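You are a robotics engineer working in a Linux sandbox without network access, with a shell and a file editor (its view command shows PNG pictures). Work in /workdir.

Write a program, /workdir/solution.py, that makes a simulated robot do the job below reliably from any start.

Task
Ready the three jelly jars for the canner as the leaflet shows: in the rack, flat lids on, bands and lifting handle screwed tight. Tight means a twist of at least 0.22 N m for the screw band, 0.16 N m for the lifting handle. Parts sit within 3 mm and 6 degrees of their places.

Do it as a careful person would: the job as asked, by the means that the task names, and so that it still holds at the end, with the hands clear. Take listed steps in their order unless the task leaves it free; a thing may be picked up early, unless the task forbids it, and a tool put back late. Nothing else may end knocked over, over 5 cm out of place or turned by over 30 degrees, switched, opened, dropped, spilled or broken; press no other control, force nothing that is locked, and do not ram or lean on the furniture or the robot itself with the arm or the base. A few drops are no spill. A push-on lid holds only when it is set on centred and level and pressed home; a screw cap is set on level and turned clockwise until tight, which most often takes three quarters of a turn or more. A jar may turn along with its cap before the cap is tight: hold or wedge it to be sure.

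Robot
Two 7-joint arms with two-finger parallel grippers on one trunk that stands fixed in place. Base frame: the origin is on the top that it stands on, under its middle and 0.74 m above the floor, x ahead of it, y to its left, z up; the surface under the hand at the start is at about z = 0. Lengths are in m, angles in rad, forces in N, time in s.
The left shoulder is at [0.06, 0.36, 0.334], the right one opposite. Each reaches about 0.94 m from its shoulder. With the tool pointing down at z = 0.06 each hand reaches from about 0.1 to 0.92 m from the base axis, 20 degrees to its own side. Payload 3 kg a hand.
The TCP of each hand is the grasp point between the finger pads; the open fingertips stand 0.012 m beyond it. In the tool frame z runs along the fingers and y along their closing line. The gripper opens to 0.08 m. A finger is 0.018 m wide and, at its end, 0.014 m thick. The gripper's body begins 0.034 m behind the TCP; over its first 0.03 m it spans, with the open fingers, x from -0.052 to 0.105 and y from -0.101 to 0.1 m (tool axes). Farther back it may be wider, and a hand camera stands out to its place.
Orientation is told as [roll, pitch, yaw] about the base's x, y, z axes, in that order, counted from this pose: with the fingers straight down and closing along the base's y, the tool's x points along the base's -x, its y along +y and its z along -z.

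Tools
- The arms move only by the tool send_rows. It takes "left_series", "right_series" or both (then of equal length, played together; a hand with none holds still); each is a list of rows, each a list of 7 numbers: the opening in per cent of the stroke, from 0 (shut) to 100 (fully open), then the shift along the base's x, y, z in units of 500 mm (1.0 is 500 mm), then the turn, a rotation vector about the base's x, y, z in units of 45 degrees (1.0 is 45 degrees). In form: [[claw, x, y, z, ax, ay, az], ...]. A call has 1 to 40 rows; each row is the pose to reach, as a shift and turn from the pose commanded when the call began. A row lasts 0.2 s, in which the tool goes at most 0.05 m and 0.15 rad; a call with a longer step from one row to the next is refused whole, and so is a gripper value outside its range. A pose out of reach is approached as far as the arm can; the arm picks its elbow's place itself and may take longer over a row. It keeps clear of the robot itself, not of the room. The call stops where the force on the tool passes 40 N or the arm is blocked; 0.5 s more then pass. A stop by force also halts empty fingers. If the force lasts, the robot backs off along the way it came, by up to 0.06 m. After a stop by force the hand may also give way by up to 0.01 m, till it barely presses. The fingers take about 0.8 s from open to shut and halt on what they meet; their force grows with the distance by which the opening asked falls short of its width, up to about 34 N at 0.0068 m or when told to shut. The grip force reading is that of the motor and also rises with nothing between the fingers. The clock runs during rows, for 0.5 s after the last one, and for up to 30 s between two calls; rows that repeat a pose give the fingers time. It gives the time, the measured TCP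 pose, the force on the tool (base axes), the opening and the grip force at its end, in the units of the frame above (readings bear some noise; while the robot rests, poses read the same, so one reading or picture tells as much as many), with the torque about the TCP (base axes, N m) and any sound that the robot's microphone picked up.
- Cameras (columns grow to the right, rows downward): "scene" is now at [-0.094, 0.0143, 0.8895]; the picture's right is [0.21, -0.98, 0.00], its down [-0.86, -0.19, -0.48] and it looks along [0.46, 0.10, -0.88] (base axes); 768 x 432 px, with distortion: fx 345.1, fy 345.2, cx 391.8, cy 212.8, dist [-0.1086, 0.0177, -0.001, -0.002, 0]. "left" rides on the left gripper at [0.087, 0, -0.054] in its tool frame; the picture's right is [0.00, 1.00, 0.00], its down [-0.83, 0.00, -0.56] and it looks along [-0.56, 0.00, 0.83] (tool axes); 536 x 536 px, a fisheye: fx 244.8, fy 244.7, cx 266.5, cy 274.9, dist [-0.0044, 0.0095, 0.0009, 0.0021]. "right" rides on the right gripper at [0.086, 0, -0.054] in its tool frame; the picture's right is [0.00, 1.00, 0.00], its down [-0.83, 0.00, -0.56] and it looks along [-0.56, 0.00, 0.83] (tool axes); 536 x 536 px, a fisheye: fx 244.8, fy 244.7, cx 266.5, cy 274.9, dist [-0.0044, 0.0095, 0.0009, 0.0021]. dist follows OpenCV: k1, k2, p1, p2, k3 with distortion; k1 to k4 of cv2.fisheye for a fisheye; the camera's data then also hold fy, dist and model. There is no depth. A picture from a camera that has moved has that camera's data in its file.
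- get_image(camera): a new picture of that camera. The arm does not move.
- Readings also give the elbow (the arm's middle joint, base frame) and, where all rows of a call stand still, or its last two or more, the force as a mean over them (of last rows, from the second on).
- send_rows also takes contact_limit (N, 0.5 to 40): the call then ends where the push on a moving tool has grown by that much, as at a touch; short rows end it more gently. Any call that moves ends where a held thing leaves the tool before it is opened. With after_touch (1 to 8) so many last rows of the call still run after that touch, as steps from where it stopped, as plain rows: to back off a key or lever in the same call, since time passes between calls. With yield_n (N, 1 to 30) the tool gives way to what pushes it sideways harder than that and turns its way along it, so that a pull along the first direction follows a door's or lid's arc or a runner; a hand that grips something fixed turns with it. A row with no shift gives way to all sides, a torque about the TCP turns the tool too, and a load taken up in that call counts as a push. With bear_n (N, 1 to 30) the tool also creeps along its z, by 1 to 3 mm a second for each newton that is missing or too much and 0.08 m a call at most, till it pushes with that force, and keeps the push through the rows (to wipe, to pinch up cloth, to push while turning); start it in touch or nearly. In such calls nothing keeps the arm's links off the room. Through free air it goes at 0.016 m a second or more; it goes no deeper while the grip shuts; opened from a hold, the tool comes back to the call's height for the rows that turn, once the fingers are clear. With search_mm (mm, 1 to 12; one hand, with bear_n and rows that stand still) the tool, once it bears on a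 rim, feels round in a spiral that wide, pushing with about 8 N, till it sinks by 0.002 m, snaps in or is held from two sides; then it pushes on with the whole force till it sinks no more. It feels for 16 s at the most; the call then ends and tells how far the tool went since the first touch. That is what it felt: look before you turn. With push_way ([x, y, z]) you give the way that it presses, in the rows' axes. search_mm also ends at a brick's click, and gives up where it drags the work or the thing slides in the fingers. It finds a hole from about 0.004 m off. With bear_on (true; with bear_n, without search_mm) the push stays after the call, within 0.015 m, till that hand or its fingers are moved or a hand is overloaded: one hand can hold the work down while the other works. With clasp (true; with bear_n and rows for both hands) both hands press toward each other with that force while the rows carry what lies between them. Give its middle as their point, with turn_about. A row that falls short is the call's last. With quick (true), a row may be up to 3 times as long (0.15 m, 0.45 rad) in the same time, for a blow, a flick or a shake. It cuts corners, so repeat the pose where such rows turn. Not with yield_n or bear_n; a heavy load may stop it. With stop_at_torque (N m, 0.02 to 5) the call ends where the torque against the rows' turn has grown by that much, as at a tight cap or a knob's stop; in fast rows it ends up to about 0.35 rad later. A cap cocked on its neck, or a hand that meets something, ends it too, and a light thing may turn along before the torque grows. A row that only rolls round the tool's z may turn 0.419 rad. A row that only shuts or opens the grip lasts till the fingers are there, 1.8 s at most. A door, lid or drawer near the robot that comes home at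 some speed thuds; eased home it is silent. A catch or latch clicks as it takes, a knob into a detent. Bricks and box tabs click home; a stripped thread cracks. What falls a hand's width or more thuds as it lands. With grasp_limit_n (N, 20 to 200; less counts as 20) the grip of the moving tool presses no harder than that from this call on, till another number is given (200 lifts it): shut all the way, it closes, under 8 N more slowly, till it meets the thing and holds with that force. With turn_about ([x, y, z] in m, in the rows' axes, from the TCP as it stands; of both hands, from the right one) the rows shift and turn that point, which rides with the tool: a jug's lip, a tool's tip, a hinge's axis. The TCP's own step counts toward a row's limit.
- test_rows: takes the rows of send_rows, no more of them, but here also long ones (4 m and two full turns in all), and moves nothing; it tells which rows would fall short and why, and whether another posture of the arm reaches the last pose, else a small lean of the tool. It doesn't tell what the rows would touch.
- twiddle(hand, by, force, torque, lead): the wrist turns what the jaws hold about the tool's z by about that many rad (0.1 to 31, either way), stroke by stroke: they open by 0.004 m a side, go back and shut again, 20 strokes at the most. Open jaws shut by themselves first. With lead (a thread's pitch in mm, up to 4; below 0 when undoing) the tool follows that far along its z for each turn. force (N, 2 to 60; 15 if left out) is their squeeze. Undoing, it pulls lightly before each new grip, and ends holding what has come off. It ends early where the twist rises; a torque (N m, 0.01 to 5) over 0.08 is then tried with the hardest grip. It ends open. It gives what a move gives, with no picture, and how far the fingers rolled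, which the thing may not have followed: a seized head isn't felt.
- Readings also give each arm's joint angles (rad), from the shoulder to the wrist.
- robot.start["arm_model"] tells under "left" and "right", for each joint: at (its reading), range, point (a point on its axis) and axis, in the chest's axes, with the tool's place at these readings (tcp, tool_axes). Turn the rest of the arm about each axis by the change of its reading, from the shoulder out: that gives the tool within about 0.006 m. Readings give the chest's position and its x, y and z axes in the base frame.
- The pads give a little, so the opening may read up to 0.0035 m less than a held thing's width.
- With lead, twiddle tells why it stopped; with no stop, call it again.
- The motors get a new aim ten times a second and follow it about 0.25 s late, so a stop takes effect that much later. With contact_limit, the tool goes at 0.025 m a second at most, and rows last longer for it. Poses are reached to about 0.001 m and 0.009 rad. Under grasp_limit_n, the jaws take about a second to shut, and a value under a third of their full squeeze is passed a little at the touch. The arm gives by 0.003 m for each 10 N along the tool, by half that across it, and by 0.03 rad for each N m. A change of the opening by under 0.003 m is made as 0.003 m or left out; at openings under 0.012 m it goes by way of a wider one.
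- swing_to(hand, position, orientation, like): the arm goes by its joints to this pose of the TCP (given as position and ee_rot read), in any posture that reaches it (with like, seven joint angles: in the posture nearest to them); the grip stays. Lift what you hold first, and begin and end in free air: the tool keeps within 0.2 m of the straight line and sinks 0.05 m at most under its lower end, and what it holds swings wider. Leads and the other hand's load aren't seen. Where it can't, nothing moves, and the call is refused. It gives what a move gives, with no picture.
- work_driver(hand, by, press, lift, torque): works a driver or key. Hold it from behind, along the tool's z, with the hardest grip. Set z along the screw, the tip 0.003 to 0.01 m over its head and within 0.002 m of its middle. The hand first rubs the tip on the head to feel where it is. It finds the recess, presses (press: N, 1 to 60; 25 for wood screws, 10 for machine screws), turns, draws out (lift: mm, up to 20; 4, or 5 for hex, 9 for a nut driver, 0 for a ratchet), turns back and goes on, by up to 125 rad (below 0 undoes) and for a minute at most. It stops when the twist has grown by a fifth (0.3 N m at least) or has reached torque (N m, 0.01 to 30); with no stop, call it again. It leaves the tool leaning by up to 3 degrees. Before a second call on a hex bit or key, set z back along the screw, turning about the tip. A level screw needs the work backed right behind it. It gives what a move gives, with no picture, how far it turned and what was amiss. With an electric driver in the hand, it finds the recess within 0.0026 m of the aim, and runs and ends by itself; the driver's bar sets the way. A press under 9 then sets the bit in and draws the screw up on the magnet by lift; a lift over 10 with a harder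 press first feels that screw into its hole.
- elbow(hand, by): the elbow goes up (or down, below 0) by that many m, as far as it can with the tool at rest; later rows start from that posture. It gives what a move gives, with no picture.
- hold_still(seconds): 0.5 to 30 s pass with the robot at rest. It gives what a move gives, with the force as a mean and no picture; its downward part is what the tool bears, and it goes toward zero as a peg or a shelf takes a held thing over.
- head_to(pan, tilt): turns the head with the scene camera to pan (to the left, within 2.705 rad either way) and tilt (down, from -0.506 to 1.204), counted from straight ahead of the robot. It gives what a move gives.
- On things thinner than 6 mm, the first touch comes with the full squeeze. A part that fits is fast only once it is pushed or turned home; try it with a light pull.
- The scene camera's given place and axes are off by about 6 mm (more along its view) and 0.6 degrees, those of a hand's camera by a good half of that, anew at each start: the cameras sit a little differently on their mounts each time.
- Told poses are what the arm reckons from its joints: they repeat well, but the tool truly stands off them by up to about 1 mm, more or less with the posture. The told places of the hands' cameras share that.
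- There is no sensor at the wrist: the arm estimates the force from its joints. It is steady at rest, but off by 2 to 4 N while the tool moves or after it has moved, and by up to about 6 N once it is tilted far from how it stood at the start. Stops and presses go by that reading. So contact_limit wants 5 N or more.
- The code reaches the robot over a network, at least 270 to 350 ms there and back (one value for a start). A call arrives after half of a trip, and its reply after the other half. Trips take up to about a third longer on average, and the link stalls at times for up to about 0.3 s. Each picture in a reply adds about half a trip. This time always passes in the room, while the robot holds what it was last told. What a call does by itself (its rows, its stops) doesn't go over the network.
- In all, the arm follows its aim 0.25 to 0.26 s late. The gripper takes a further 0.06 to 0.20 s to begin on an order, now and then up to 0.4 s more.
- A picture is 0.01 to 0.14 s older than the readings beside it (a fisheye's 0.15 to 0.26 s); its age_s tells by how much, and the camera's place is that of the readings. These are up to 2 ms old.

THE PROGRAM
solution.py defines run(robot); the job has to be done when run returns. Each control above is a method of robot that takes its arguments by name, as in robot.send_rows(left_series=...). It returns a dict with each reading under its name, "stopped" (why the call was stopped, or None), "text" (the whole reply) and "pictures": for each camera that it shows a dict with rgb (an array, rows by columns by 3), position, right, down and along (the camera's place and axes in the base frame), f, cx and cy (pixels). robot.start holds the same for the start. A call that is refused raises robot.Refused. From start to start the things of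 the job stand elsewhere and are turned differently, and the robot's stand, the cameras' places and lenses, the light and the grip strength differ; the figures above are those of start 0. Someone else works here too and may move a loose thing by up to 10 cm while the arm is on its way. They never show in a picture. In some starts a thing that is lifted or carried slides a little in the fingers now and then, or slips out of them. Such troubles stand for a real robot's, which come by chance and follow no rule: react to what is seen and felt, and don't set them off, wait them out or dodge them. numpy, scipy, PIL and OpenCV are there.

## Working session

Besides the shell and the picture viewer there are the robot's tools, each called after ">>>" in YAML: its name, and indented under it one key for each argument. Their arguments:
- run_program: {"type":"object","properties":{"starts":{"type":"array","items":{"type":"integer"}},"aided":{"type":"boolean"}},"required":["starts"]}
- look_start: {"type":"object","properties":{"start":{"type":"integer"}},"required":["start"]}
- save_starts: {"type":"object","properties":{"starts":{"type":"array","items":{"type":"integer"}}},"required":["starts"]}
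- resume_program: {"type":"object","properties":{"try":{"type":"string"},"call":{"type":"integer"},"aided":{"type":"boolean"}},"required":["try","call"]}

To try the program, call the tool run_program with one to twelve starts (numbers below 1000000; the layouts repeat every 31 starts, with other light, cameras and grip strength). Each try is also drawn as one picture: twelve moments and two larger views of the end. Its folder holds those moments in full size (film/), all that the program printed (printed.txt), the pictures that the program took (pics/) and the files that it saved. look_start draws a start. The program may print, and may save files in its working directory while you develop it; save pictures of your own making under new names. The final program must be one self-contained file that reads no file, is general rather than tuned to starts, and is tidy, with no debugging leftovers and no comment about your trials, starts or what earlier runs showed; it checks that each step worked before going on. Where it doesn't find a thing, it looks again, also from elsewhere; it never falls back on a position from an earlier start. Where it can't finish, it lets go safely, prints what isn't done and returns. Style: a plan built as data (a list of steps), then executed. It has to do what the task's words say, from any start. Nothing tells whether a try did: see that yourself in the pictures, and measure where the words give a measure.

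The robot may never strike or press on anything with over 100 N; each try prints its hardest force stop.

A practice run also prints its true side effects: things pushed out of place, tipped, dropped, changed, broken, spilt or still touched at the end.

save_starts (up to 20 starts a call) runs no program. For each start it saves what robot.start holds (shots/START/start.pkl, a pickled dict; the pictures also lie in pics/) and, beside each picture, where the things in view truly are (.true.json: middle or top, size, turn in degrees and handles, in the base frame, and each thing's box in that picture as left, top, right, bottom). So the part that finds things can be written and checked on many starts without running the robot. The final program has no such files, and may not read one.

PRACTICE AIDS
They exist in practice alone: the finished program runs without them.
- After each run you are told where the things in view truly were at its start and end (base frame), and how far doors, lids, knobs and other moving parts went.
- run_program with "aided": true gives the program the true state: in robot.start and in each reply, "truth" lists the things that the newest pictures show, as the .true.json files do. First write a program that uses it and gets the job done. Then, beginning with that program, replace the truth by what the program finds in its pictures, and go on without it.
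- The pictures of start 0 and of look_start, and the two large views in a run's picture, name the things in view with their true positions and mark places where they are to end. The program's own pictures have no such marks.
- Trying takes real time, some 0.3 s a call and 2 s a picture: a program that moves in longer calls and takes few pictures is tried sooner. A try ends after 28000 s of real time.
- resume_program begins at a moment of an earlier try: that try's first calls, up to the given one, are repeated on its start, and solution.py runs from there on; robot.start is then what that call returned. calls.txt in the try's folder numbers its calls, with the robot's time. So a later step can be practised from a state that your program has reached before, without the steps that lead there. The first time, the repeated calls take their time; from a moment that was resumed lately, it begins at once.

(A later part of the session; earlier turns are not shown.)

```bash
cd /workdir; mkdir -p dev; cat > dev/sheet.py <<'E'
import cv2, numpy as np, sys
for k in range(0,31,6):
    ims=[cv2.imread(f'shots/{s}/pics/000_scene.png') for s in range(k,min(k+6,31))]
    for i,im in enumerate(ims): cv2.putText(im,str(k+i),(5,25),0,1,(0,255,255),2)
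    while len(ims)<6: ims.append(np.zeros_like(ims[0]))
    cv2.imwrite(f'dev/sheet{k}.png',np.vstack([np.hstack(ims[i:i+2]) for i in (0,2,4)]))
E
python3 dev/sheet.py
python3 - <<'E'
import json,pickle,glob
for s in range(31):
    th={}
    for c in ('scene','left','right'):
        for t in json.load(open(f'/workdir/shots/{s}/pics/000_{c}.true.json'))['things']:
            th[(t['name'],tuple(t['centre']))]=t
    st=pickle.load(open(f'/workdir/shots/{s}/start.pkl','rb'))
    print('---',s,st['left_position'],st['right_position'],st['head pan, tilt'], st['chest position'])
    for k,t in sorted(th.items()):
        print('   ',t['name'],t['centre'],t.get('size'),t.get('yaw'),t.get('tilt'))
E
```

```text
--- 0 [0.5529, 0.1133, 0.3212] [0.5731, -0.3602, 0.2406] [0.213, 1.075] [-0.0001, 0.0001, 0.3341]
    canning leaflet [0.638, 0.119, 0.133] [0.42, 0.193, 0.265] -91.0 0
    canning rack [0.352, 0.09, 0.013] [0.172, 0.172, 0.026] -90.0 0
    currant jelly jar [0.192, 0.352, 0.031] [0.054, 0.054, 0.062] -110.0 0
    currant jelly jar [0.323, 0.295, 0.043] [0.054, 0.054, 0.062] -170.0 0
    currant jelly jar [0.419, 0.275, 0.043] [0.054, 0.054, 0.062] -93.0 0
    flat lid [0.26, -0.117, 0.029] [0.049, 0.049, 0.005] -89.0 0
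    flat lid [0.348, -0.116, 0.029] [0.049, 0.049, 0.005] -89.0 0
    flat lid [0.436, -0.114, 0.029] [0.049, 0.049, 0.005] -89.0 0
    jar board [0.367, 0.278, 0.02] [0.1, 0.3, 0.04] -93.0 0
    lid board [0.349, -0.159, 0.014] [0.17, 0.26, 0.027] -89.0 0
    lifting handle [0.497, 0.271, 0.072] [0.034, 0.032, 0.12] -93.0 0
    screw band [0.224, -0.202, 0.02] [0.056, 0.056, 0.015] -104.0 0
    screw band [0.321, -0.21, 0.02] [0.056, 0.056, 0.015] 9.0 0
    screw band [0.473, -0.187, 0.02] [0.056, 0.056, 0.015] 169.0 0
    yellow t-shirt [0.537, -0.385, 0.006] None None None
--- 1 [0.6167, -0.0505, 0.2815] [0.3955, -0.4913, 0.2654] [-0.201, 1.103] [0.0, -0.0001, 0.3339]
    canning leaflet [0.636, -0.11, 0.133] [0.42, 0.193, 0.265] -89.0 0
    canning rack [0.352, -0.11, 0.013] [0.172, 0.172, 0.026] -90.0 0
    currant jelly jar [0.261, 0.164, 0.031] [0.054, 0.054, 0.062] -151.0 0
    currant jelly jar [0.273, 0.046, 0.043] [0.054, 0.054, 0.062] 49.0 0
    currant jelly jar [0.424, 0.204, 0.027] [0.054, 0.054, 0.062] -1.0 90
    flat lid [0.287, -0.287, 0.029] [0.049, 0.049, 0.005] -100.0 0
    flat lid [0.374, -0.303, 0.029] [0.049, 0.049, 0.005] -100.0 0
    flat lid [0.46, -0.319, 0.029] [0.049, 0.049, 0.005] -100.0 0
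    jar board [0.363, 0.085, 0.02] [0.1, 0.3, 0.04] -89.0 0
    lid board [0.366, -0.346, 0.014] [0.17, 0.26, 0.027] -100.0 0
    lifting handle [0.524, 0.063, 0.013] [0.034, 0.032, 0.12] 170.0 85
    screw band [0.25, -0.405, 0.02] [0.056, 0.056, 0.015] -100.0 0
    screw band [0.344, -0.418, 0.02] [0.056, 0.056, 0.015] -105.0 0
    screw band [0.445, -0.404, 0.02] [0.056, 0.056, 0.015] -100.0 0
    yellow t-shirt [0.537, -0.585, 0.006] None None None
--- 2 [0.4599, 0.2896, 0.3257] [0.5806, -0.1917, 0.2765] [0.414, 1.091] [0.0001, -0.0003, 0.3341]
    canning leaflet [0.629, 0.187, 0.133] [0.42, 0.193, 0.265] -91.0 0
    canning rack [0.352, 0.19, 0.013] [0.172, 0.172, 0.026] -90.0 0
    currant jelly jar [0.231, 0.475, 0.031] [0.054, 0.054, 0.062] 44.0 0
    currant jelly jar [0.415, 0.436, 0.043] [0.054, 0.054, 0.062] 30.0 0
    currant jelly jar [0.426, 0.286, 0.027] [0.054, 0.054, 0.062] -171.0 90
    flat lid [0.268, 0.008, 0.029] [0.049, 0.049, 0.005] -97.0 0
    flat lid [0.355, -0.002, 0.029] [0.049, 0.049, 0.005] -97.0 0
    flat lid [0.442, -0.013, 0.029] [0.049, 0.049, 0.005] -97.0 0
    jar board [0.361, 0.395, 0.02] [0.1, 0.3, 0.04] -85.0 0
    lid board [0.35, -0.045, 0.014] [0.17, 0.26, 0.027] -97.0 0
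    lifting handle [0.317, 0.417, 0.024] [0.034, 0.032, 0.12] -115.0 85
    screw band [0.257, -0.122, 0.019] [0.056, 0.056, 0.015] 130.0 26
    screw band [0.345, -0.088, 0.02] [0.056, 0.056, 0.015] -97.0 0
    screw band [0.432, -0.098, 0.02] [0.056, 0.056, 0.015] -97.0 0
    yellow t-shirt [0.537, -0.285, 0.006] None None None
--- 3 [0.5499, 0.3174, 0.2855] [0.4847, -0.1807, 0.3129] [0.361, 1.082] [-0.0001, -0.0001, 0.3339]
    canning leaflet [0.625, 0.249, 0.133] [0.42, 0.193, 0.265] -90.0 0
    canning rack [0.352, 0.19, 0.013] [0.172, 0.172, 0.026] -90.0 0
    currant jelly jar [0.232, 0.498, 0.027] [0.054, 0.054, 0.062] 6.0 88
    currant jelly jar [0.327, 0.463, 0.037] [0.054, 0.054, 0.062] -110.0 18
    currant jelly jar [0.421, 0.321, 0.038] [0.054, 0.054, 0.062] -40.0 21
    flat lid [0.263, 0.014, 0.029] [0.049, 0.049, 0.005] -88.0 0
    flat lid [0.351, 0.017, 0.029] [0.049, 0.049, 0.005] -88.0 0
    flat lid [0.438, 0.02, 0.029] [0.049, 0.049, 0.005] -88.0 0
    jar board [0.362, 0.39, 0.02] [0.1, 0.3, 0.04] -90.0 0
    lid board [0.352, -0.026, 0.014] [0.17, 0.26, 0.027] -88.0 0
    lifting handle [0.397, 0.431, 0.021] [0.034, 0.032, 0.12] 32.0 80
    screw band [0.265, -0.072, 0.02] [0.056, 0.056, 0.015] -88.0 0
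    screw band [0.361, -0.088, 0.02] [0.056, 0.056, 0.015] -76.0 0
    screw band [0.47, -0.068, 0.02] [0.056, 0.056, 0.015] 48.0 0
    yellow t-shirt [0.537, -0.285, 0.006] None None None
--- 4 [0.5842, 0.2809, 0.3175] [0.5614, -0.1625, 0.3276] [0.293, 1.042] [0.0001, -0.0001, 0.3339]
    canning leaflet [0.641, 0.18, 0.133] [0.42, 0.193, 0.265] -90.0 0
    canning rack [0.352, 0.19, 0.013] [0.172, 0.172, 0.026] -90.0 0
    currant jelly jar [0.217, 0.473, 0.031] [0.054, 0.054, 0.062] -115.0 0
    currant jelly jar [0.325, 0.509, 0.027] [0.054, 0.054, 0.062] 14.0 88
    currant jelly jar [0.417, 0.502, 0.026] [0.054, 0.054, 0.062] -170.0 92
    flat lid [0.253, 0.013, 0.029] [0.049, 0.049, 0.005] -86.0 0
    flat lid [0.341, 0.019, 0.029] [0.049, 0.049, 0.005] -86.0 0
    flat lid [0.429, 0.025, 0.029] [0.049, 0.049, 0.005] -86.0 0
    jar board [0.362, 0.39, 0.02] [0.1, 0.3, 0.04] -90.0 0
    lid board [0.344, -0.024, 0.014] [0.17, 0.26, 0.027] -86.0 0
    lifting handle [0.51, 0.444, 0.019] [0.034, 0.032, 0.12] -60.0 78
    screw band [0.262, -0.119, 0.018] [0.056, 0.056, 0.015] -180.0 24
    screw band [0.347, -0.067, 0.02] [0.056, 0.056, 0.015] -86.0 0
    screw band [0.476, -0.089, 0.016] [0.056, 0.056, 0.015] 75.0 17
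    yellow t-shirt [0.537, -0.285, 0.006] None None None
--- 5 [0.6152, -0.1061, 0.2494] [0.3291, -0.5058, 0.2878] [-0.017, 1.117] [-0.0001, 0.0001, 0.3341]
    canning leaflet [0.64, -0.137, 0.133] [0.42, 0.193, 0.265] -90.0 0
    canning rack [0.352, -0.06, 0.013] [0.172, 0.172, 0.026] -90.0 0
    currant jelly jar [0.233, 0.154, 0.043] [0.054, 0.054, 0.062] -123.0 0
    currant jelly jar [0.329, 0.14, 0.043] [0.054, 0.054, 0.062] -90.0 0
    currant jelly jar [0.445, 0.252, 0.027] [0.054, 0.054, 0.062] -174.0 90
    flat lid [0.261, -0.238, 0.029] [0.049, 0.049, 0.005] -89.0 0
    flat lid [0.349, -0.236, 0.029] [0.049, 0.049, 0.005] -89.0 0
    flat lid [0.437, -0.234, 0.029] [0.049, 0.049, 0.005] -89.0 0
    jar board [0.362, 0.14, 0.02] [0.1, 0.3, 0.04] -90.0 0
    lid board [0.35, -0.279, 0.014] [0.17, 0.26, 0.027] -89.0 0
    lifting handle [0.454, 0.071, 0.019] [0.034, 0.032, 0.12] -146.0 78
    screw band [0.213, -0.332, 0.017] [0.056, 0.056, 0.015] 30.0 21
    screw band [0.351, -0.322, 0.02] [0.056, 0.056, 0.015] -89.0 0
    screw band [0.424, -0.332, 0.02] [0.056, 0.056, 0.015] 180.0 0
    yellow t-shirt [0.537, -0.535, 0.006] None None None
--- 6 [0.637, 0.2442, 0.3435] [0.5251, -0.198, 0.3429] [0.684, 1.15] [0.0, 0.0001, 0.334]
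    canning leaflet [0.632, 0.19, 0.133] [0.42, 0.193, 0.265] -90.0 0
    canning rack [0.352, 0.19, 0.013] [0.172, 0.172, 0.026] -90.0 0
    currant jelly jar [0.329, 0.411, 0.043] [0.054, 0.054, 0.062] 38.0 0
    currant jelly jar [0.465, 0.336, 0.038] [0.054, 0.054, 0.062] -151.0 22
    flat lid [0.265, -0.008, 0.029] [0.049, 0.049, 0.005] -92.0 0
    flat lid [0.353, -0.011, 0.029] [0.049, 0.049, 0.005] -92.0 0
    flat lid [0.441, -0.014, 0.029] [0.049, 0.049, 0.005] -92.0 0
    lid board [0.352, -0.054, 0.014] [0.17, 0.26, 0.027] -92.0 0
    lifting handle [0.499, 0.515, 0.012] [0.034, 0.032, 0.12] 93.0 85
    screw band [0.24, -0.14, 0.016] [0.056, 0.056, 0.015] 56.0 19
    screw band [0.35, -0.097, 0.02] [0.056, 0.056, 0.015] -92.0 0
    screw band [0.481, -0.139, 0.015] [0.056, 0.056, 0.015] 148.0 15
    yellow t-shirt [0.537, -0.285, 0.006] None None None
--- 7 [0.5506, -0.1016, 0.2851] [0.3781, -0.5549, 0.2508] [-0.209, 1.122] [-0.0001, -0.0002, 0.3339]
    canning leaflet [0.623, -0.092, 0.133] [0.42, 0.193, 0.265] -88.0 0
    canning rack [0.352, -0.01, 0.013] [0.172, 0.172, 0.026] -90.0 0
    currant jelly jar [0.262, 0.288, 0.031] [0.054, 0.054, 0.062] 169.0 0
    currant jelly jar [0.28, 0.183, 0.043] [0.054, 0.054, 0.062] 47.0 0
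    currant jelly jar [0.421, 0.219, 0.043] [0.054, 0.054, 0.062] -11.0 0
    flat lid [0.255, -0.212, 0.029] [0.049, 0.049, 0.005] -85.0 0
    flat lid [0.342, -0.204, 0.029] [0.049, 0.049, 0.005] -85.0 0
    flat lid [0.43, -0.196, 0.029] [0.049, 0.049, 0.005] -85.0 0
    jar board [0.362, 0.19, 0.02] [0.1, 0.3, 0.04] -90.0 0
    lid board [0.346, -0.247, 0.014] [0.17, 0.26, 0.027] -85.0 0
    lifting handle [0.504, 0.251, 0.013] [0.034, 0.032, 0.12] 65.0 84
    screw band [0.235, -0.332, 0.016] [0.056, 0.056, 0.015] -6.0 20
    screw band [0.35, -0.29, 0.02] [0.056, 0.056, 0.015] -85.0 0
    screw band [0.437, -0.336, 0.016] [0.056, 0.056, 0.015] 125.0 18
    yellow t-shirt [0.537, -0.485, 0.006] None None None
--- 8 [0.5267, 0.2593, 0.2908] [0.5855, -0.2459, 0.2357] [0.339, 1.091] [0.0001, 0.0, 0.3339]
    canning leaflet [0.635, 0.235, 0.133] [0.42, 0.193, 0.265] -88.0 0
    canning rack [0.352, 0.19, 0.013] [0.172, 0.172, 0.026] -90.0 0
    currant jelly jar [0.224, 0.47, 0.031] [0.054, 0.054, 0.062] 111.0 0
    currant jelly jar [0.329, 0.39, 0.043] [0.054, 0.054, 0.062] -90.0 0
    currant jelly jar [0.414, 0.39, 0.043] [0.054, 0.054, 0.062] -90.0 0
    flat lid [0.28, 0.005, 0.029] [0.049, 0.049, 0.005] -94.0 0
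    flat lid [0.368, -0.001, 0.029] [0.049, 0.049, 0.005] -94.0 0
    flat lid [0.456, -0.007, 0.029] [0.049, 0.049, 0.005] -94.0 0
    jar board [0.362, 0.39, 0.02] [0.1, 0.3, 0.04] -90.0 0
    lid board [0.365, -0.044, 0.014] [0.17, 0.26, 0.027] -94.0 0
    lifting handle [0.451, 0.446, 0.019] [0.034, 0.032, 0.12] -125.0 92
    screw band [0.234, -0.109, 0.016] [0.056, 0.056, 0.015] -136.0 18
    screw band [0.362, -0.087, 0.02] [0.056, 0.056, 0.015] -94.0 0
    screw band [0.457, -0.144, 0.017] [0.056, 0.056, 0.015] -119.0 21
    yellow t-shirt [0.537, -0.285, 0.006] None None None
--- 9 [0.5409, -0.0202, 0.2432] [0.4206, -0.4761, 0.3345] [-0.293, 1.164] [-0.0, -0.0001, 0.334]
    canning leaflet [0.579, -0.084, 0.133] [0.42, 0.193, 0.265] -91.0 0
    canning rack [0.302, -0.06, 0.013] [0.172, 0.172, 0.026] -90.0 0
    currant jelly jar [0.145, 0.141, 0.038] [0.054, 0.054, 0.062] 127.0 22
    currant jelly jar [0.252, 0.146, 0.043] [0.054, 0.054, 0.062] -165.0 0
    currant jelly jar [0.365, 0.121, 0.043] [0.054, 0.054, 0.062] -91.0 0
    flat lid [0.227, -0.251, 0.029] [0.049, 0.049, 0.005] -95.0 0
    flat lid [0.315, -0.258, 0.029] [0.049, 0.049, 0.005] -95.0 0
    flat lid [0.402, -0.266, 0.029] [0.049, 0.049, 0.005] -95.0 0
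    jar board [0.313, 0.122, 0.02] [0.1, 0.3, 0.04] -91.0 0
    lid board [0.311, -0.301, 0.014] [0.17, 0.26, 0.027] -95.0 0
    lifting handle [0.452, 0.081, 0.02] [0.034, 0.032, 0.12] 136.0 93
    screw band [0.225, -0.391, 0.016] [0.056, 0.056, 0.015] 180.0 19
    screw band [0.307, -0.344, 0.02] [0.056, 0.056, 0.015] -95.0 0
    screw band [0.417, -0.389, 0.017] [0.056, 0.056, 0.015] -121.0 20
    yellow t-shirt [0.487, -0.535, 0.006] None None None
--- 10 [0.5668, 0.3571, 0.2873] [0.5712, -0.1801, 0.2405] [0.269, 1.105] [0.0001, 0.0, 0.3339]
    canning leaflet [0.633, 0.129, 0.133] [0.42, 0.193, 0.265] -92.0 0
    canning rack [0.352, 0.19, 0.013] [0.172, 0.172, 0.026] -90.0 0
    currant jelly jar [0.221, 0.487, 0.031] [0.054, 0.054, 0.062] -165.0 0
    currant jelly jar [0.326, 0.378, 0.043] [0.054, 0.054, 0.062] -90.0 0
    currant jelly jar [0.411, 0.378, 0.043] [0.054, 0.054, 0.062] -90.0 0
    flat lid [0.276, 0.003, 0.029] [0.049, 0.049, 0.005] -92.0 0
    flat lid [0.364, 0.0, 0.029] [0.049, 0.049, 0.005] -92.0 0
    flat lid [0.452, -0.002, 0.029] [0.049, 0.049, 0.005] -92.0 0
    jar board [0.359, 0.378, 0.02] [0.1, 0.3, 0.04] -90.0 0
    lid board [0.363, -0.043, 0.014] [0.17, 0.26, 0.027] -92.0 0
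    lifting handle [0.415, 0.437, 0.019] [0.034, 0.032, 0.12] -137.0 92
    screw band [0.244, -0.088, 0.02] [0.056, 0.056, 0.015] 43.0 0
    screw band [0.337, -0.09, 0.02] [0.056, 0.056, 0.015] 25.0 0
    screw band [0.475, -0.077, 0.02] [0.056, 0.056, 0.015] -73.0 0
    yellow t-shirt [0.537, -0.285, 0.006] None None None
--- 11 [0.6179, -0.0255, 0.3443] [0.4187, -0.5252, 0.2561] [-0.098, 1.101] [0.0001, -0.0001, 0.3339]
    canning leaflet [0.628, -0.073, 0.133] [0.42, 0.193, 0.265] -93.0 0
    canning rack [0.352, -0.06, 0.013] [0.172, 0.172, 0.026] -90.0 0
    currant jelly jar [0.193, 0.167, 0.031] [0.054, 0.054, 0.062] -100.0 0
    currant jelly jar [0.336, 0.142, 0.043] [0.054, 0.054, 0.062] -93.0 0
    currant jelly jar [0.421, 0.138, 0.043] [0.054, 0.054, 0.062] -93.0 0
    flat lid [0.285, -0.269, 0.029] [0.049, 0.049, 0.005] -92.0 0
    flat lid [0.373, -0.271, 0.029] [0.049, 0.049, 0.005] -92.0 0
    flat lid [0.461, -0.274, 0.029] [0.049, 0.049, 0.005] -92.0 0
    jar board [0.369, 0.141, 0.02] [0.1, 0.3, 0.04] -93.0 0
    lid board [0.371, -0.314, 0.014] [0.17, 0.26, 0.027] -92.0 0
    lifting handle [0.499, 0.183, 0.019] [0.034, 0.032, 0.12] -147.0 93
    screw band [0.282, -0.355, 0.02] [0.056, 0.056, 0.015] -92.0 0
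    screw band [0.357, -0.359, 0.02] [0.056, 0.056, 0.015] -16.0 0
    screw band [0.472, -0.38, 0.02] [0.056, 0.056, 0.015] 147.0 0
    yellow t-shirt [0.537, -0.535, 0.006] None None None
--- 12 [0.5559, -0.0623, 0.3226] [0.4221, -0.5224, 0.2468] [-0.363, 1.14] [-0.0002, 0.0001, 0.334]
    canning leaflet [0.632, -0.11, 0.133] [0.42, 0.193, 0.265] -90.0 0
    canning rack [0.352, -0.11, 0.013] [0.172, 0.172, 0.026] -90.0 0
    currant jelly jar [0.171, 0.112, 0.031] [0.054, 0.054, 0.062] -75.0 0
    currant jelly jar [0.414, 0.09, 0.043] [0.054, 0.054, 0.062] -90.0 0
    currant jelly jar [0.498, 0.162, 0.037] [0.054, 0.054, 0.062] 21.0 19
    flat lid [0.287, -0.316, 0.029] [0.049, 0.049, 0.005] -95.0 0
    flat lid [0.375, -0.323, 0.029] [0.049, 0.049, 0.005] -95.0 0
    flat lid [0.463, -0.331, 0.029] [0.049, 0.049, 0.005] -95.0 0
    jar board [0.362, 0.09, 0.02] [0.1, 0.3, 0.04] -90.0 0
    lid board [0.371, -0.366, 0.014] [0.17, 0.26, 0.027] -95.0 0
    lifting handle [0.216, 0.031, 0.019] [0.034, 0.032, 0.12] 164.0 78
    screw band [0.281, -0.44, 0.02] [0.056, 0.056, 0.015] 74.0 0
    screw band [0.368, -0.409, 0.02] [0.056, 0.056, 0.015] -95.0 0
    screw band [0.451, -0.438, 0.02] [0.056, 0.056, 0.015] -41.0 0
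    yellow t-shirt [0.537, -0.585, 0.006] None None None
--- 13 [0.6552, -0.0796, 0.2559] [0.4489, -0.4997, 0.3103] [-0.253, 1.089] [-0.0001, 0.0, 0.3341]
    canning leaflet [0.632, -0.11, 0.133] [0.42, 0.193, 0.265] -90.0 0
    canning rack [0.352, -0.11, 0.013] [0.172, 0.172, 0.026] -90.0 0
    currant jelly jar [0.214, 0.134, 0.043] [0.054, 0.054, 0.062] 126.0 0
    currant jelly jar [0.309, 0.041, 0.043] [0.054, 0.054, 0.062] -89.0 0
    currant jelly jar [0.467, 0.021, 0.038] [0.054, 0.054, 0.062] -46.0 21
    flat lid [0.264, -0.302, 0.029] [0.049, 0.049, 0.005] -90.0 0
    flat lid [0.352, -0.302, 0.029] [0.049, 0.049, 0.005] -90.0 0
    flat lid [0.44, -0.302, 0.029] [0.049, 0.049, 0.005] -90.0 0
    jar board [0.362, 0.09, 0.02] [0.1, 0.3, 0.04] -90.0 0
< truncated lines 217-276 >
...currant jelly jar [0.414, 0.39, 0.043] [0.054, 0.054, 0.062] -90.0 0
    flat lid [0.283, -0.014, 0.029] [0.049, 0.049, 0.005] -91.0 0
    flat lid [0.371, -0.015, 0.029] [0.049, 0.049, 0.005] -91.0 0
    flat lid [0.458, -0.017, 0.029] [0.049, 0.049, 0.005] -91.0 0
    jar board [0.362, 0.39, 0.02] [0.1, 0.3, 0.04] -90.0 0
    lid board [0.37, -0.058, 0.014] [0.17, 0.26, 0.027] -91.0 0
    lifting handle [0.496, 0.428, 0.02] [0.034, 0.032, 0.12] -137.0 94
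    screw band [0.224, -0.151, 0.014] [0.056, 0.056, 0.015] 46.0 13
    screw band [0.375, -0.113, 0.02] [0.056, 0.056, 0.015] 55.0 0
    screw band [0.486, -0.118, 0.02] [0.056, 0.056, 0.015] 98.0 0
    yellow t-shirt [0.537, -0.285, 0.006] None None None
--- 18 [0.5639, -0.0375, 0.3401] [0.3812, -0.4224, 0.2668] [-0.099, 1.14] [0.0, -0.0002, 0.3343]
    canning leaflet [0.632, -0.01, 0.133] [0.42, 0.193, 0.265] -90.0 0
    canning rack [0.352, -0.01, 0.013] [0.172, 0.172, 0.026] -90.0 0
    currant jelly jar [0.151, 0.153, 0.027] [0.054, 0.054, 0.062] -85.0 90
    currant jelly jar [0.315, 0.26, 0.038] [0.054, 0.054, 0.062] 101.0 21
    currant jelly jar [0.414, 0.19, 0.043] [0.054, 0.054, 0.062] -90.0 0
    flat lid [0.28, -0.203, 0.029] [0.049, 0.049, 0.005] -99.0 0
    flat lid [0.367, -0.216, 0.029] [0.049, 0.049, 0.005] -99.0 0
    flat lid [0.454, -0.229, 0.029] [0.049, 0.049, 0.005] -99.0 0
    jar board [0.362, 0.19, 0.02] [0.1, 0.3, 0.04] -90.0 0
    lid board [0.36, -0.259, 0.014] [0.17, 0.26, 0.027] -99.0 0
    lifting handle [0.495, 0.131, 0.019] [0.034, 0.032, 0.12] -143.0 78
    screw band [0.25, -0.325, 0.02] [0.056, 0.056, 0.015] -100.0 0
    screw band [0.359, -0.328, 0.02] [0.056, 0.056, 0.015] -170.0 0
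    screw band [0.441, -0.314, 0.02] [0.056, 0.056, 0.015] -99.0 0
    yellow t-shirt [0.537, -0.485, 0.006] None None None
--- 19 [0.5154, 0.2666, 0.2883] [0.6304, -0.1711, 0.3217] [0.436, 1.11] [-0.0002, -0.0001, 0.334]
    canning leaflet [0.64, 0.195, 0.133] [0.42, 0.193, 0.265] -88.0 0
    canning rack [0.352, 0.19, 0.013] [0.172, 0.172, 0.026] -90.0 0
    currant jelly jar [0.225, 0.467, 0.037] [0.054, 0.054, 0.062] -25.0 16
    currant jelly jar [0.329, 0.39, 0.043] [0.054, 0.054, 0.062] -90.0 0
    currant jelly jar [0.42, 0.317, 0.037] [0.054, 0.054, 0.062] -167.0 18
    flat lid [0.274, 0.013, 0.029] [0.049, 0.049, 0.005] -101.0 0
    flat lid [0.36, -0.004, 0.029] [0.049, 0.049, 0.005] -101.0 0
    flat lid [0.446, -0.021, 0.029] [0.049, 0.049, 0.005] -101.0 0
    jar board [0.362, 0.39, 0.02] [0.1, 0.3, 0.04] -90.0 0
    lid board [0.352, -0.046, 0.014] [0.17, 0.26, 0.027] -101.0 0
    lifting handle [0.43, 0.412, 0.023] [0.034, 0.032, 0.12] 31.0 83
    screw band [0.208, -0.079, 0.017] [0.056, 0.056, 0.015] 39.0 21
    screw band [0.346, -0.114, 0.02] [0.056, 0.056, 0.015] -105.0 0
    screw band [0.43, -0.105, 0.02] [0.056, 0.056, 0.015] -101.0 0
    yellow t-shirt [0.537, -0.285, 0.006] None None None
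--- 20 [0.5092, 0.2612, 0.329] [0.4966, -0.1859, 0.2437] [0.745, 1.105] [0.0001, 0.0001, 0.3341]
    canning leaflet [0.644, 0.126, 0.133] [0.42, 0.193, 0.265] -91.0 0
    canning rack [0.352, 0.19, 0.013] [0.172, 0.172, 0.026] -90.0 0
    currant jelly jar [0.222, 0.484, 0.031] [0.054, 0.054, 0.062] -115.0 0
    currant jelly jar [0.329, 0.39, 0.043] [0.054, 0.054, 0.062] -90.0 0
    currant jelly jar [0.414, 0.39, 0.043] [0.054, 0.054, 0.062] -90.0 0
    flat lid [0.274, -0.003, 0.029] [0.049, 0.049, 0.005] -89.0 0
    flat lid [0.362, -0.001, 0.029] [0.049, 0.049, 0.005] -89.0 0
    flat lid [0.45, 0.001, 0.029] [0.049, 0.049, 0.005] -89.0 0
    jar board [0.362, 0.39, 0.02] [0.1, 0.3, 0.04] -90.0 0
    lid board [0.363, -0.044, 0.014] [0.17, 0.26, 0.027] -89.0 0
    lifting handle [0.462, 0.416, 0.019] [0.034, 0.032, 0.12] -23.0 90
    screw band [0.237, -0.127, 0.015] [0.056, 0.056, 0.015] 15.0 16
    screw band [0.361, -0.137, 0.017] [0.056, 0.056, 0.015] 73.0 21
    screw band [0.476, -0.1, 0.02] [0.056, 0.056, 0.015] -120.0 0
    yellow t-shirt [0.537, -0.285, 0.006] None None None
--- 21 [0.5683, -0.1025, 0.3047] [0.3543, -0.4252, 0.2752] [-0.028, 1.016] [0.0001, -0.0, 0.3341]
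    canning leaflet [0.64, -0.088, 0.133] [0.42, 0.193, 0.265] -89.0 0
    canning rack [0.352, -0.06, 0.013] [0.172, 0.172, 0.026] -90.0 0
    currant jelly jar [0.253, 0.172, 0.043] [0.054, 0.054, 0.062] 171.0 0
    currant jelly jar [0.338, 0.162, 0.043] [0.054, 0.054, 0.062] -145.0 0
    currant jelly jar [0.51, 0.212, 0.037] [0.054, 0.054, 0.062] -83.0 19
    flat lid [0.264, -0.252, 0.029] [0.049, 0.049, 0.005] -90.0 0
    flat lid [0.352, -0.252, 0.029] [0.049, 0.049, 0.005] -90.0 0
    flat lid [0.44, -0.252, 0.029] [0.049, 0.049, 0.005] -90.0 0
    jar board [0.362, 0.14, 0.02] [0.1, 0.3, 0.04] -90.0 0
    lid board [0.352, -0.295, 0.014] [0.17, 0.26, 0.027] -90.0 0
    lifting handle [0.409, 0.086, 0.018] [0.034, 0.032, 0.12] -74.0 92
    screw band [0.266, -0.375, 0.02] [0.056, 0.056, 0.015] -29.0 0
    screw band [0.362, -0.387, 0.017] [0.056, 0.056, 0.015] 178.0 22
    screw band [0.485, -0.345, 0.019] [0.056, 0.056, 0.015] -91.0 25
    yellow t-shirt [0.537, -0.535, 0.006] None None None
--- 22 [0.5695, -0.1141, 0.2384] [0.4408, -0.4779, 0.345] [-0.396, 1.086] [-0.0, -0.0001, 0.3341]
    canning leaflet [0.64, -0.126, 0.133] [0.42, 0.193, 0.265] -88.0 0
    canning rack [0.352, -0.11, 0.013] [0.172, 0.172, 0.026] -90.0 0
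    currant jelly jar [0.239, 0.116, 0.043] [0.054, 0.054, 0.062] 169.0 0
    currant jelly jar [0.335, 0.11, 0.043] [0.054, 0.054, 0.062] -84.0 0
    currant jelly jar [0.428, 0.105, 0.043] [0.054, 0.054, 0.062] -2.0 0
    flat lid [0.293, -0.295, 0.029] [0.049, 0.049, 0.005] -94.0 0
    flat lid [0.38, -0.301, 0.029] [0.049, 0.049, 0.005] -94.0 0
    flat lid [0.468, -0.306, 0.029] [0.049, 0.049, 0.005] -94.0 0
    jar board [0.362, 0.09, 0.02] [0.1, 0.3, 0.04] -90.0 0
    lid board [0.378, -0.344, 0.014] [0.17, 0.26, 0.027] -94.0 0
    lifting handle [0.581, 0.16, 0.012] [0.034, 0.032, 0.12] -178.0 85
    screw band [0.261, -0.421, 0.016] [0.056, 0.056, 0.015] -146.0 19
    screw band [0.367, -0.409, 0.02] [0.056, 0.056, 0.015] 33.0 0
    screw band [0.482, -0.4, 0.02] [0.056, 0.056, 0.015] 3.0 0
    yellow t-shirt [0.537, -0.585, 0.006] None None None
--- 23 [0.485, -0.0203, 0.2931] [0.4554, -0.4939, 0.3154] [0.049, 1.093] [0.0001, -0.0002, 0.3341]
    canning leaflet [0.636, -0.013, 0.133] [0.42, 0.193, 0.265] -89.0 0
    canning rack [0.352, -0.01, 0.013] [0.172, 0.172, 0.026] -90.0 0
    currant jelly jar [0.245, 0.179, 0.043] [0.054, 0.054, 0.062] -89.0 0
    currant jelly jar [0.33, 0.181, 0.043] [0.054, 0.054, 0.062] -89.0 0
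    currant jelly jar [0.415, 0.183, 0.043] [0.054, 0.054, 0.062] -89.0 0
    flat lid [0.258, -0.207, 0.029] [0.049, 0.049, 0.005] -92.0 0
    flat lid [0.346, -0.211, 0.029] [0.049, 0.049, 0.005] -92.0 0
    flat lid [0.434, -0.215, 0.029] [0.049, 0.049, 0.005] -92.0 0
    jar board [0.363, 0.182, 0.02] [0.1, 0.3, 0.04] -89.0 0
    lid board [0.344, -0.254, 0.014] [0.17, 0.26, 0.027] -92.0 0
    lifting handle [0.499, 0.243, 0.019] [0.034, 0.032, 0.12] 54.0 92
    screw band [0.238, -0.276, 0.02] [0.056, 0.056, 0.015] 173.0 0
    screw band [0.341, -0.334, 0.02] [0.056, 0.056, 0.015] -65.0 0
    screw band [0.484, -0.313, 0.016] [0.056, 0.056, 0.015] 2.0 18
    yellow t-shirt [0.537, -0.485, 0.006] None None None
--- 24 [0.5721, -0.0891, 0.2917] [0.4653, -0.512, 0.3447] [-0.223, 1.127] [-0.0002, -0.0, 0.3339]
    canning leaflet [0.63, -0.132, 0.133] [0.42, 0.193, 0.265] -91.0 0
    canning rack [0.352, -0.11, 0.013] [0.172, 0.172, 0.026] -90.0 0
    currant jelly jar [0.19, 0.095, 0.037] [0.054, 0.054, 0.062] -8.0 19
    currant jelly jar [0.28, 0.101, 0.043] [0.054, 0.054, 0.062] -60.0 0
    currant jelly jar [0.415, 0.05, 0.043] [0.054, 0.054, 0.062] -81.0 0
    flat lid [0.288, -0.314, 0.029] [0.049, 0.049, 0.005] -88.0 0
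    flat lid [0.376, -0.311, 0.029] [0.049, 0.049, 0.005] -88.0 0
    flat lid [0.464, -0.308, 0.029] [0.049, 0.049, 0.005] -88.0 0
    jar board [0.362, 0.09, 0.02] [0.1, 0.3, 0.04] -90.0 0
    lid board [0.377, -0.354, 0.014] [0.17, 0.26, 0.027] -88.0 0
    lifting handle [0.361, 0.152, 0.019] [0.034, 0.032, 0.12] -1.0 78
    screw band [0.246, -0.444, 0.014] [0.056, 0.056, 0.015] -131.0 15
    screw band [0.387, -0.429, 0.02] [0.056, 0.056, 0.015] 2.0 0
    screw band [0.465, -0.427, 0.02] [0.056, 0.056, 0.015] -113.0 0
    yellow t-shirt [0.537, -0.585, 0.006] None None None
--- 25 [0.5262, 0.3294, 0.2914] [0.6037, -0.1411, 0.3397] [0.3, 1.065] [-0.0, -0.0002, 0.3342]
    canning leaflet [0.638, 0.204, 0.133] [0.42, 0.193, 0.265] -91.0 0
    canning rack [0.352, 0.19, 0.013] [0.172, 0.172, 0.026] -90.0 0
    currant jelly jar [0.339, 0.41, 0.043] [0.054, 0.054, 0.062] -91.0 0
    currant jelly jar [0.433, 0.439, 0.043] [0.054, 0.054, 0.062] -5.0 0
    flat lid [0.249, 0.006, 0.029] [0.049, 0.049, 0.005] -86.0 0
    flat lid [0.337, 0.011, 0.029] [0.049, 0.049, 0.005] -86.0 0
    flat lid [0.425, 0.017, 0.029] [0.049, 0.049, 0.005] -86.0 0
    jar board [0.372, 0.409, 0.02] [0.1, 0.3, 0.04] -91.0 0
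    lid board [0.339, -0.031, 0.014] [0.17, 0.26, 0.027] -86.0 0
    lifting handle [0.51, 0.455, 0.019] [0.034, 0.032, 0.12] 30.0 84
    screw band [0.222, -0.075, 0.02] [0.056, 0.056, 0.015] 38.0 0
    screw band [0.342, -0.074, 0.02] [0.056, 0.056, 0.015] -86.0 0
    screw band [0.481, -0.112, 0.014] [0.056, 0.056, 0.015] 19.0 14
    yellow t-shirt [0.537, -0.285, 0.006] None None None
--- 26 [0.6304, -0.0099, 0.264] [0.3873, -0.5373, 0.2931] [-0.199, 1.114] [0.0001, 0.0, 0.3341]
    canning leaflet [0.632, -0.11, 0.133] [0.42, 0.193, 0.265] -90.0 0
    canning rack [0.352, -0.11, 0.013] [0.172, 0.172, 0.026] -90.0 0
    currant jelly jar [0.188, 0.117, 0.031] [0.054, 0.054, 0.062] 141.0 0
    currant jelly jar [0.282, 0.064, 0.043] [0.054, 0.054, 0.062] 122.0 0
    currant jelly jar [0.417, 0.059, 0.043] [0.054, 0.054, 0.062] 90.0 0
    flat lid [0.279, -0.3, 0.029] [0.049, 0.049, 0.005] -97.0 0
    flat lid [0.367, -0.311, 0.029] [0.049, 0.049, 0.005] -97.0 0
    flat lid [0.454, -0.321, 0.029] [0.049, 0.049, 0.005] -97.0 0
    jar board [0.366, 0.089, 0.02] [0.1, 0.3, 0.04] -93.0 0
    lid board [0.362, -0.353, 0.014] [0.17, 0.26, 0.027] -97.0 0
    lifting handle [0.378, 0.133, 0.019] [0.034, 0.032, 0.12] 135.0 93
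    screw band [0.236, -0.385, 0.02] [0.056, 0.056, 0.015] -69.0 0
    screw band [0.357, -0.396, 0.02] [0.056, 0.056, 0.015] -97.0 0
    screw band [0.468, -0.43, 0.02] [0.056, 0.056, 0.015] -131.0 0
    yellow t-shirt [0.537, -0.585, 0.006] None None None
--- 27 [0.555, 0.2514, 0.3251] [0.5935, -0.2046, 0.2408] [0.611, 1.175] [-0.0, 0.0, 0.3341]
    canning leaflet [0.631, 0.281, 0.133] [0.42, 0.193, 0.265] -91.0 0
    canning rack [0.352, 0.19, 0.013] [0.172, 0.172, 0.026] -90.0 0
    currant jelly jar [0.307, 0.503, 0.026] [0.054, 0.054, 0.062] 8.0 92
    currant jelly jar [0.414, 0.39, 0.043] [0.054, 0.054, 0.062] -90.0 0
    flat lid [0.259, 0.002, 0.029] [0.049, 0.049, 0.005] -88.0 0
    flat lid [0.347, 0.005, 0.029] [0.049, 0.049, 0.005] -88.0 0
    flat lid [0.435, 0.009, 0.029] [0.049, 0.049, 0.005] -88.0 0
    jar board [0.362, 0.39, 0.02] [0.1, 0.3, 0.04] -90.0 0
    lid board [0.349, -0.037, 0.014] [0.17, 0.26, 0.027] -88.0 0
    lifting handle [0.315, 0.353, 0.021] [0.034, 0.032, 0.12] -155.0 81
    screw band [0.216, -0.128, 0.014] [0.056, 0.056, 0.015] 125.0 14
    screw band [0.32, -0.134, 0.016] [0.056, 0.056, 0.015] 157.0 19
    screw band [0.492, -0.096, 0.015] [0.056, 0.056, 0.015] 179.0 17
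    yellow t-shirt [0.537, -0.285, 0.006] None None None
--- 28 [0.4849, 0.0004, 0.2943] [0.4755, -0.5025, 0.3189] [-0.042, 1.098] [0.0001, 0.0, 0.334]
    canning leaflet [0.625, 0.006, 0.133] [0.42, 0.193, 0.265] -90.0 0
    canning rack [0.352, -0.01, 0.013] [0.172, 0.172, 0.026] -90.0 0
    currant jelly jar [0.231, 0.177, 0.043] [0.054, 0.054, 0.062] 142.0 0
    currant jelly jar [0.328, 0.206, 0.043] [0.054, 0.054, 0.062] -88.0 0
    currant jelly jar [0.413, 0.21, 0.043] [0.054, 0.054, 0.062] -88.0 0
    flat lid [0.279, -0.198, 0.029] [0.049, 0.049, 0.005] -92.0 0
    flat lid [0.367, -0.201, 0.029] [0.049, 0.049, 0.005] -92.0 0
    flat lid [0.455, -0.205, 0.029] [0.049, 0.049, 0.005] -92.0 0
    jar board [0.361, 0.208, 0.02] [0.1, 0.3, 0.04] -88.0 0
    lid board [0.365, -0.244, 0.014] [0.17, 0.26, 0.027] -92.0 0
    lifting handle [0.418, 0.292, 0.012] [0.034, 0.032, 0.12] 83.0 85
    screw band [0.244, -0.275, 0.02] [0.056, 0.056, 0.015] 117.0 0
    screw band [0.364, -0.287, 0.02] [0.056, 0.056, 0.015] -92.0 0
    screw band [0.469, -0.341, 0.016] [0.056, 0.056, 0.015] 75.0 18
    yellow t-shirt [0.537, -0.485, 0.006] None None None
--- 29 [0.6417, -0.0244, 0.3105] [0.4021, -0.5148, 0.3372] [-0.155, 1.098] [-0.0, 0.0, 0.3338]
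    canning leaflet [0.632, -0.11, 0.133] [0.42, 0.193, 0.265] -90.0 0
    canning rack [0.352, -0.11, 0.013] [0.172, 0.172, 0.026] -90.0 0
    currant jelly jar [0.206, 0.16, 0.031] [0.054, 0.054, 0.062] 58.0 0
    currant jelly jar [0.299, 0.077, 0.043] [0.054, 0.054, 0.062] 70.0 0
    currant jelly jar [0.414, 0.082, 0.043] [0.054, 0.054, 0.062] -90.0 0
    flat lid [0.293, -0.315, 0.029] [0.049, 0.049, 0.005] -89.0 0
    flat lid [0.381, -0.313, 0.029] [0.049, 0.049, 0.005] -89.0 0
    flat lid [0.469, -0.31, 0.029] [0.049, 0.049, 0.005] -89.0 0
    jar board [0.362, 0.082, 0.02] [0.1, 0.3, 0.04] -90.0 0
    lid board [0.382, -0.356, 0.014] [0.17, 0.26, 0.027] -89.0 0
    lifting handle [0.492, 0.082, 0.072] [0.034, 0.032, 0.12] -90.0 0
    screw band [0.273, -0.426, 0.02] [0.056, 0.056, 0.015] -178.0 2
    screw band [0.384, -0.399, 0.02] [0.056, 0.056, 0.015] -89.0 0
    screw band [0.479, -0.404, 0.02] [0.056, 0.056, 0.015] 172.0 0
    yellow t-shirt [0.537, -0.585, 0.006] None None None
--- 30 [0.4839, -0.0316, 0.3431] [0.4632, -0.4865, 0.3019] [-0.38, 1.101] [0.0001, -0.0, 0.334]
    canning leaflet [0.639, -0.119, 0.133] [0.42, 0.193, 0.265] -92.0 0
    canning rack [0.352, -0.11, 0.013] [0.172, 0.172, 0.026] -90.0 0
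    currant jelly jar [0.223, 0.109, 0.043] [0.054, 0.054, 0.062] -33.0 0
    currant jelly jar [0.329, 0.09, 0.043] [0.054, 0.054, 0.062] -90.0 0
    currant jelly jar [0.414, 0.09, 0.043] [0.054, 0.054, 0.062] -90.0 0
    flat lid [0.275, -0.312, 0.029] [0.049, 0.049, 0.005] -90.0 0
    flat lid [0.363, -0.312, 0.029] [0.049, 0.049, 0.005] -90.0 0
    flat lid [0.451, -0.311, 0.029] [0.049, 0.049, 0.005] -90.0 0
    jar board [0.362, 0.09, 0.02] [0.1, 0.3, 0.04] -90.0 0
    lid board [0.363, -0.355, 0.014] [0.17, 0.26, 0.027] -90.0 0
    lifting handle [0.495, 0.041, 0.02] [0.034, 0.032, 0.12] -136.0 78
    screw band [0.248, -0.436, 0.016] [0.056, 0.056, 0.015] -92.0 19
    screw band [0.359, -0.433, 0.02] [0.056, 0.056, 0.015] 70.0 0
    screw band [0.476, -0.438, 0.016] [0.056, 0.056, 0.015] 23.0 19
    yellow t-shirt [0.537, -0.585, 0.006] None None None
```

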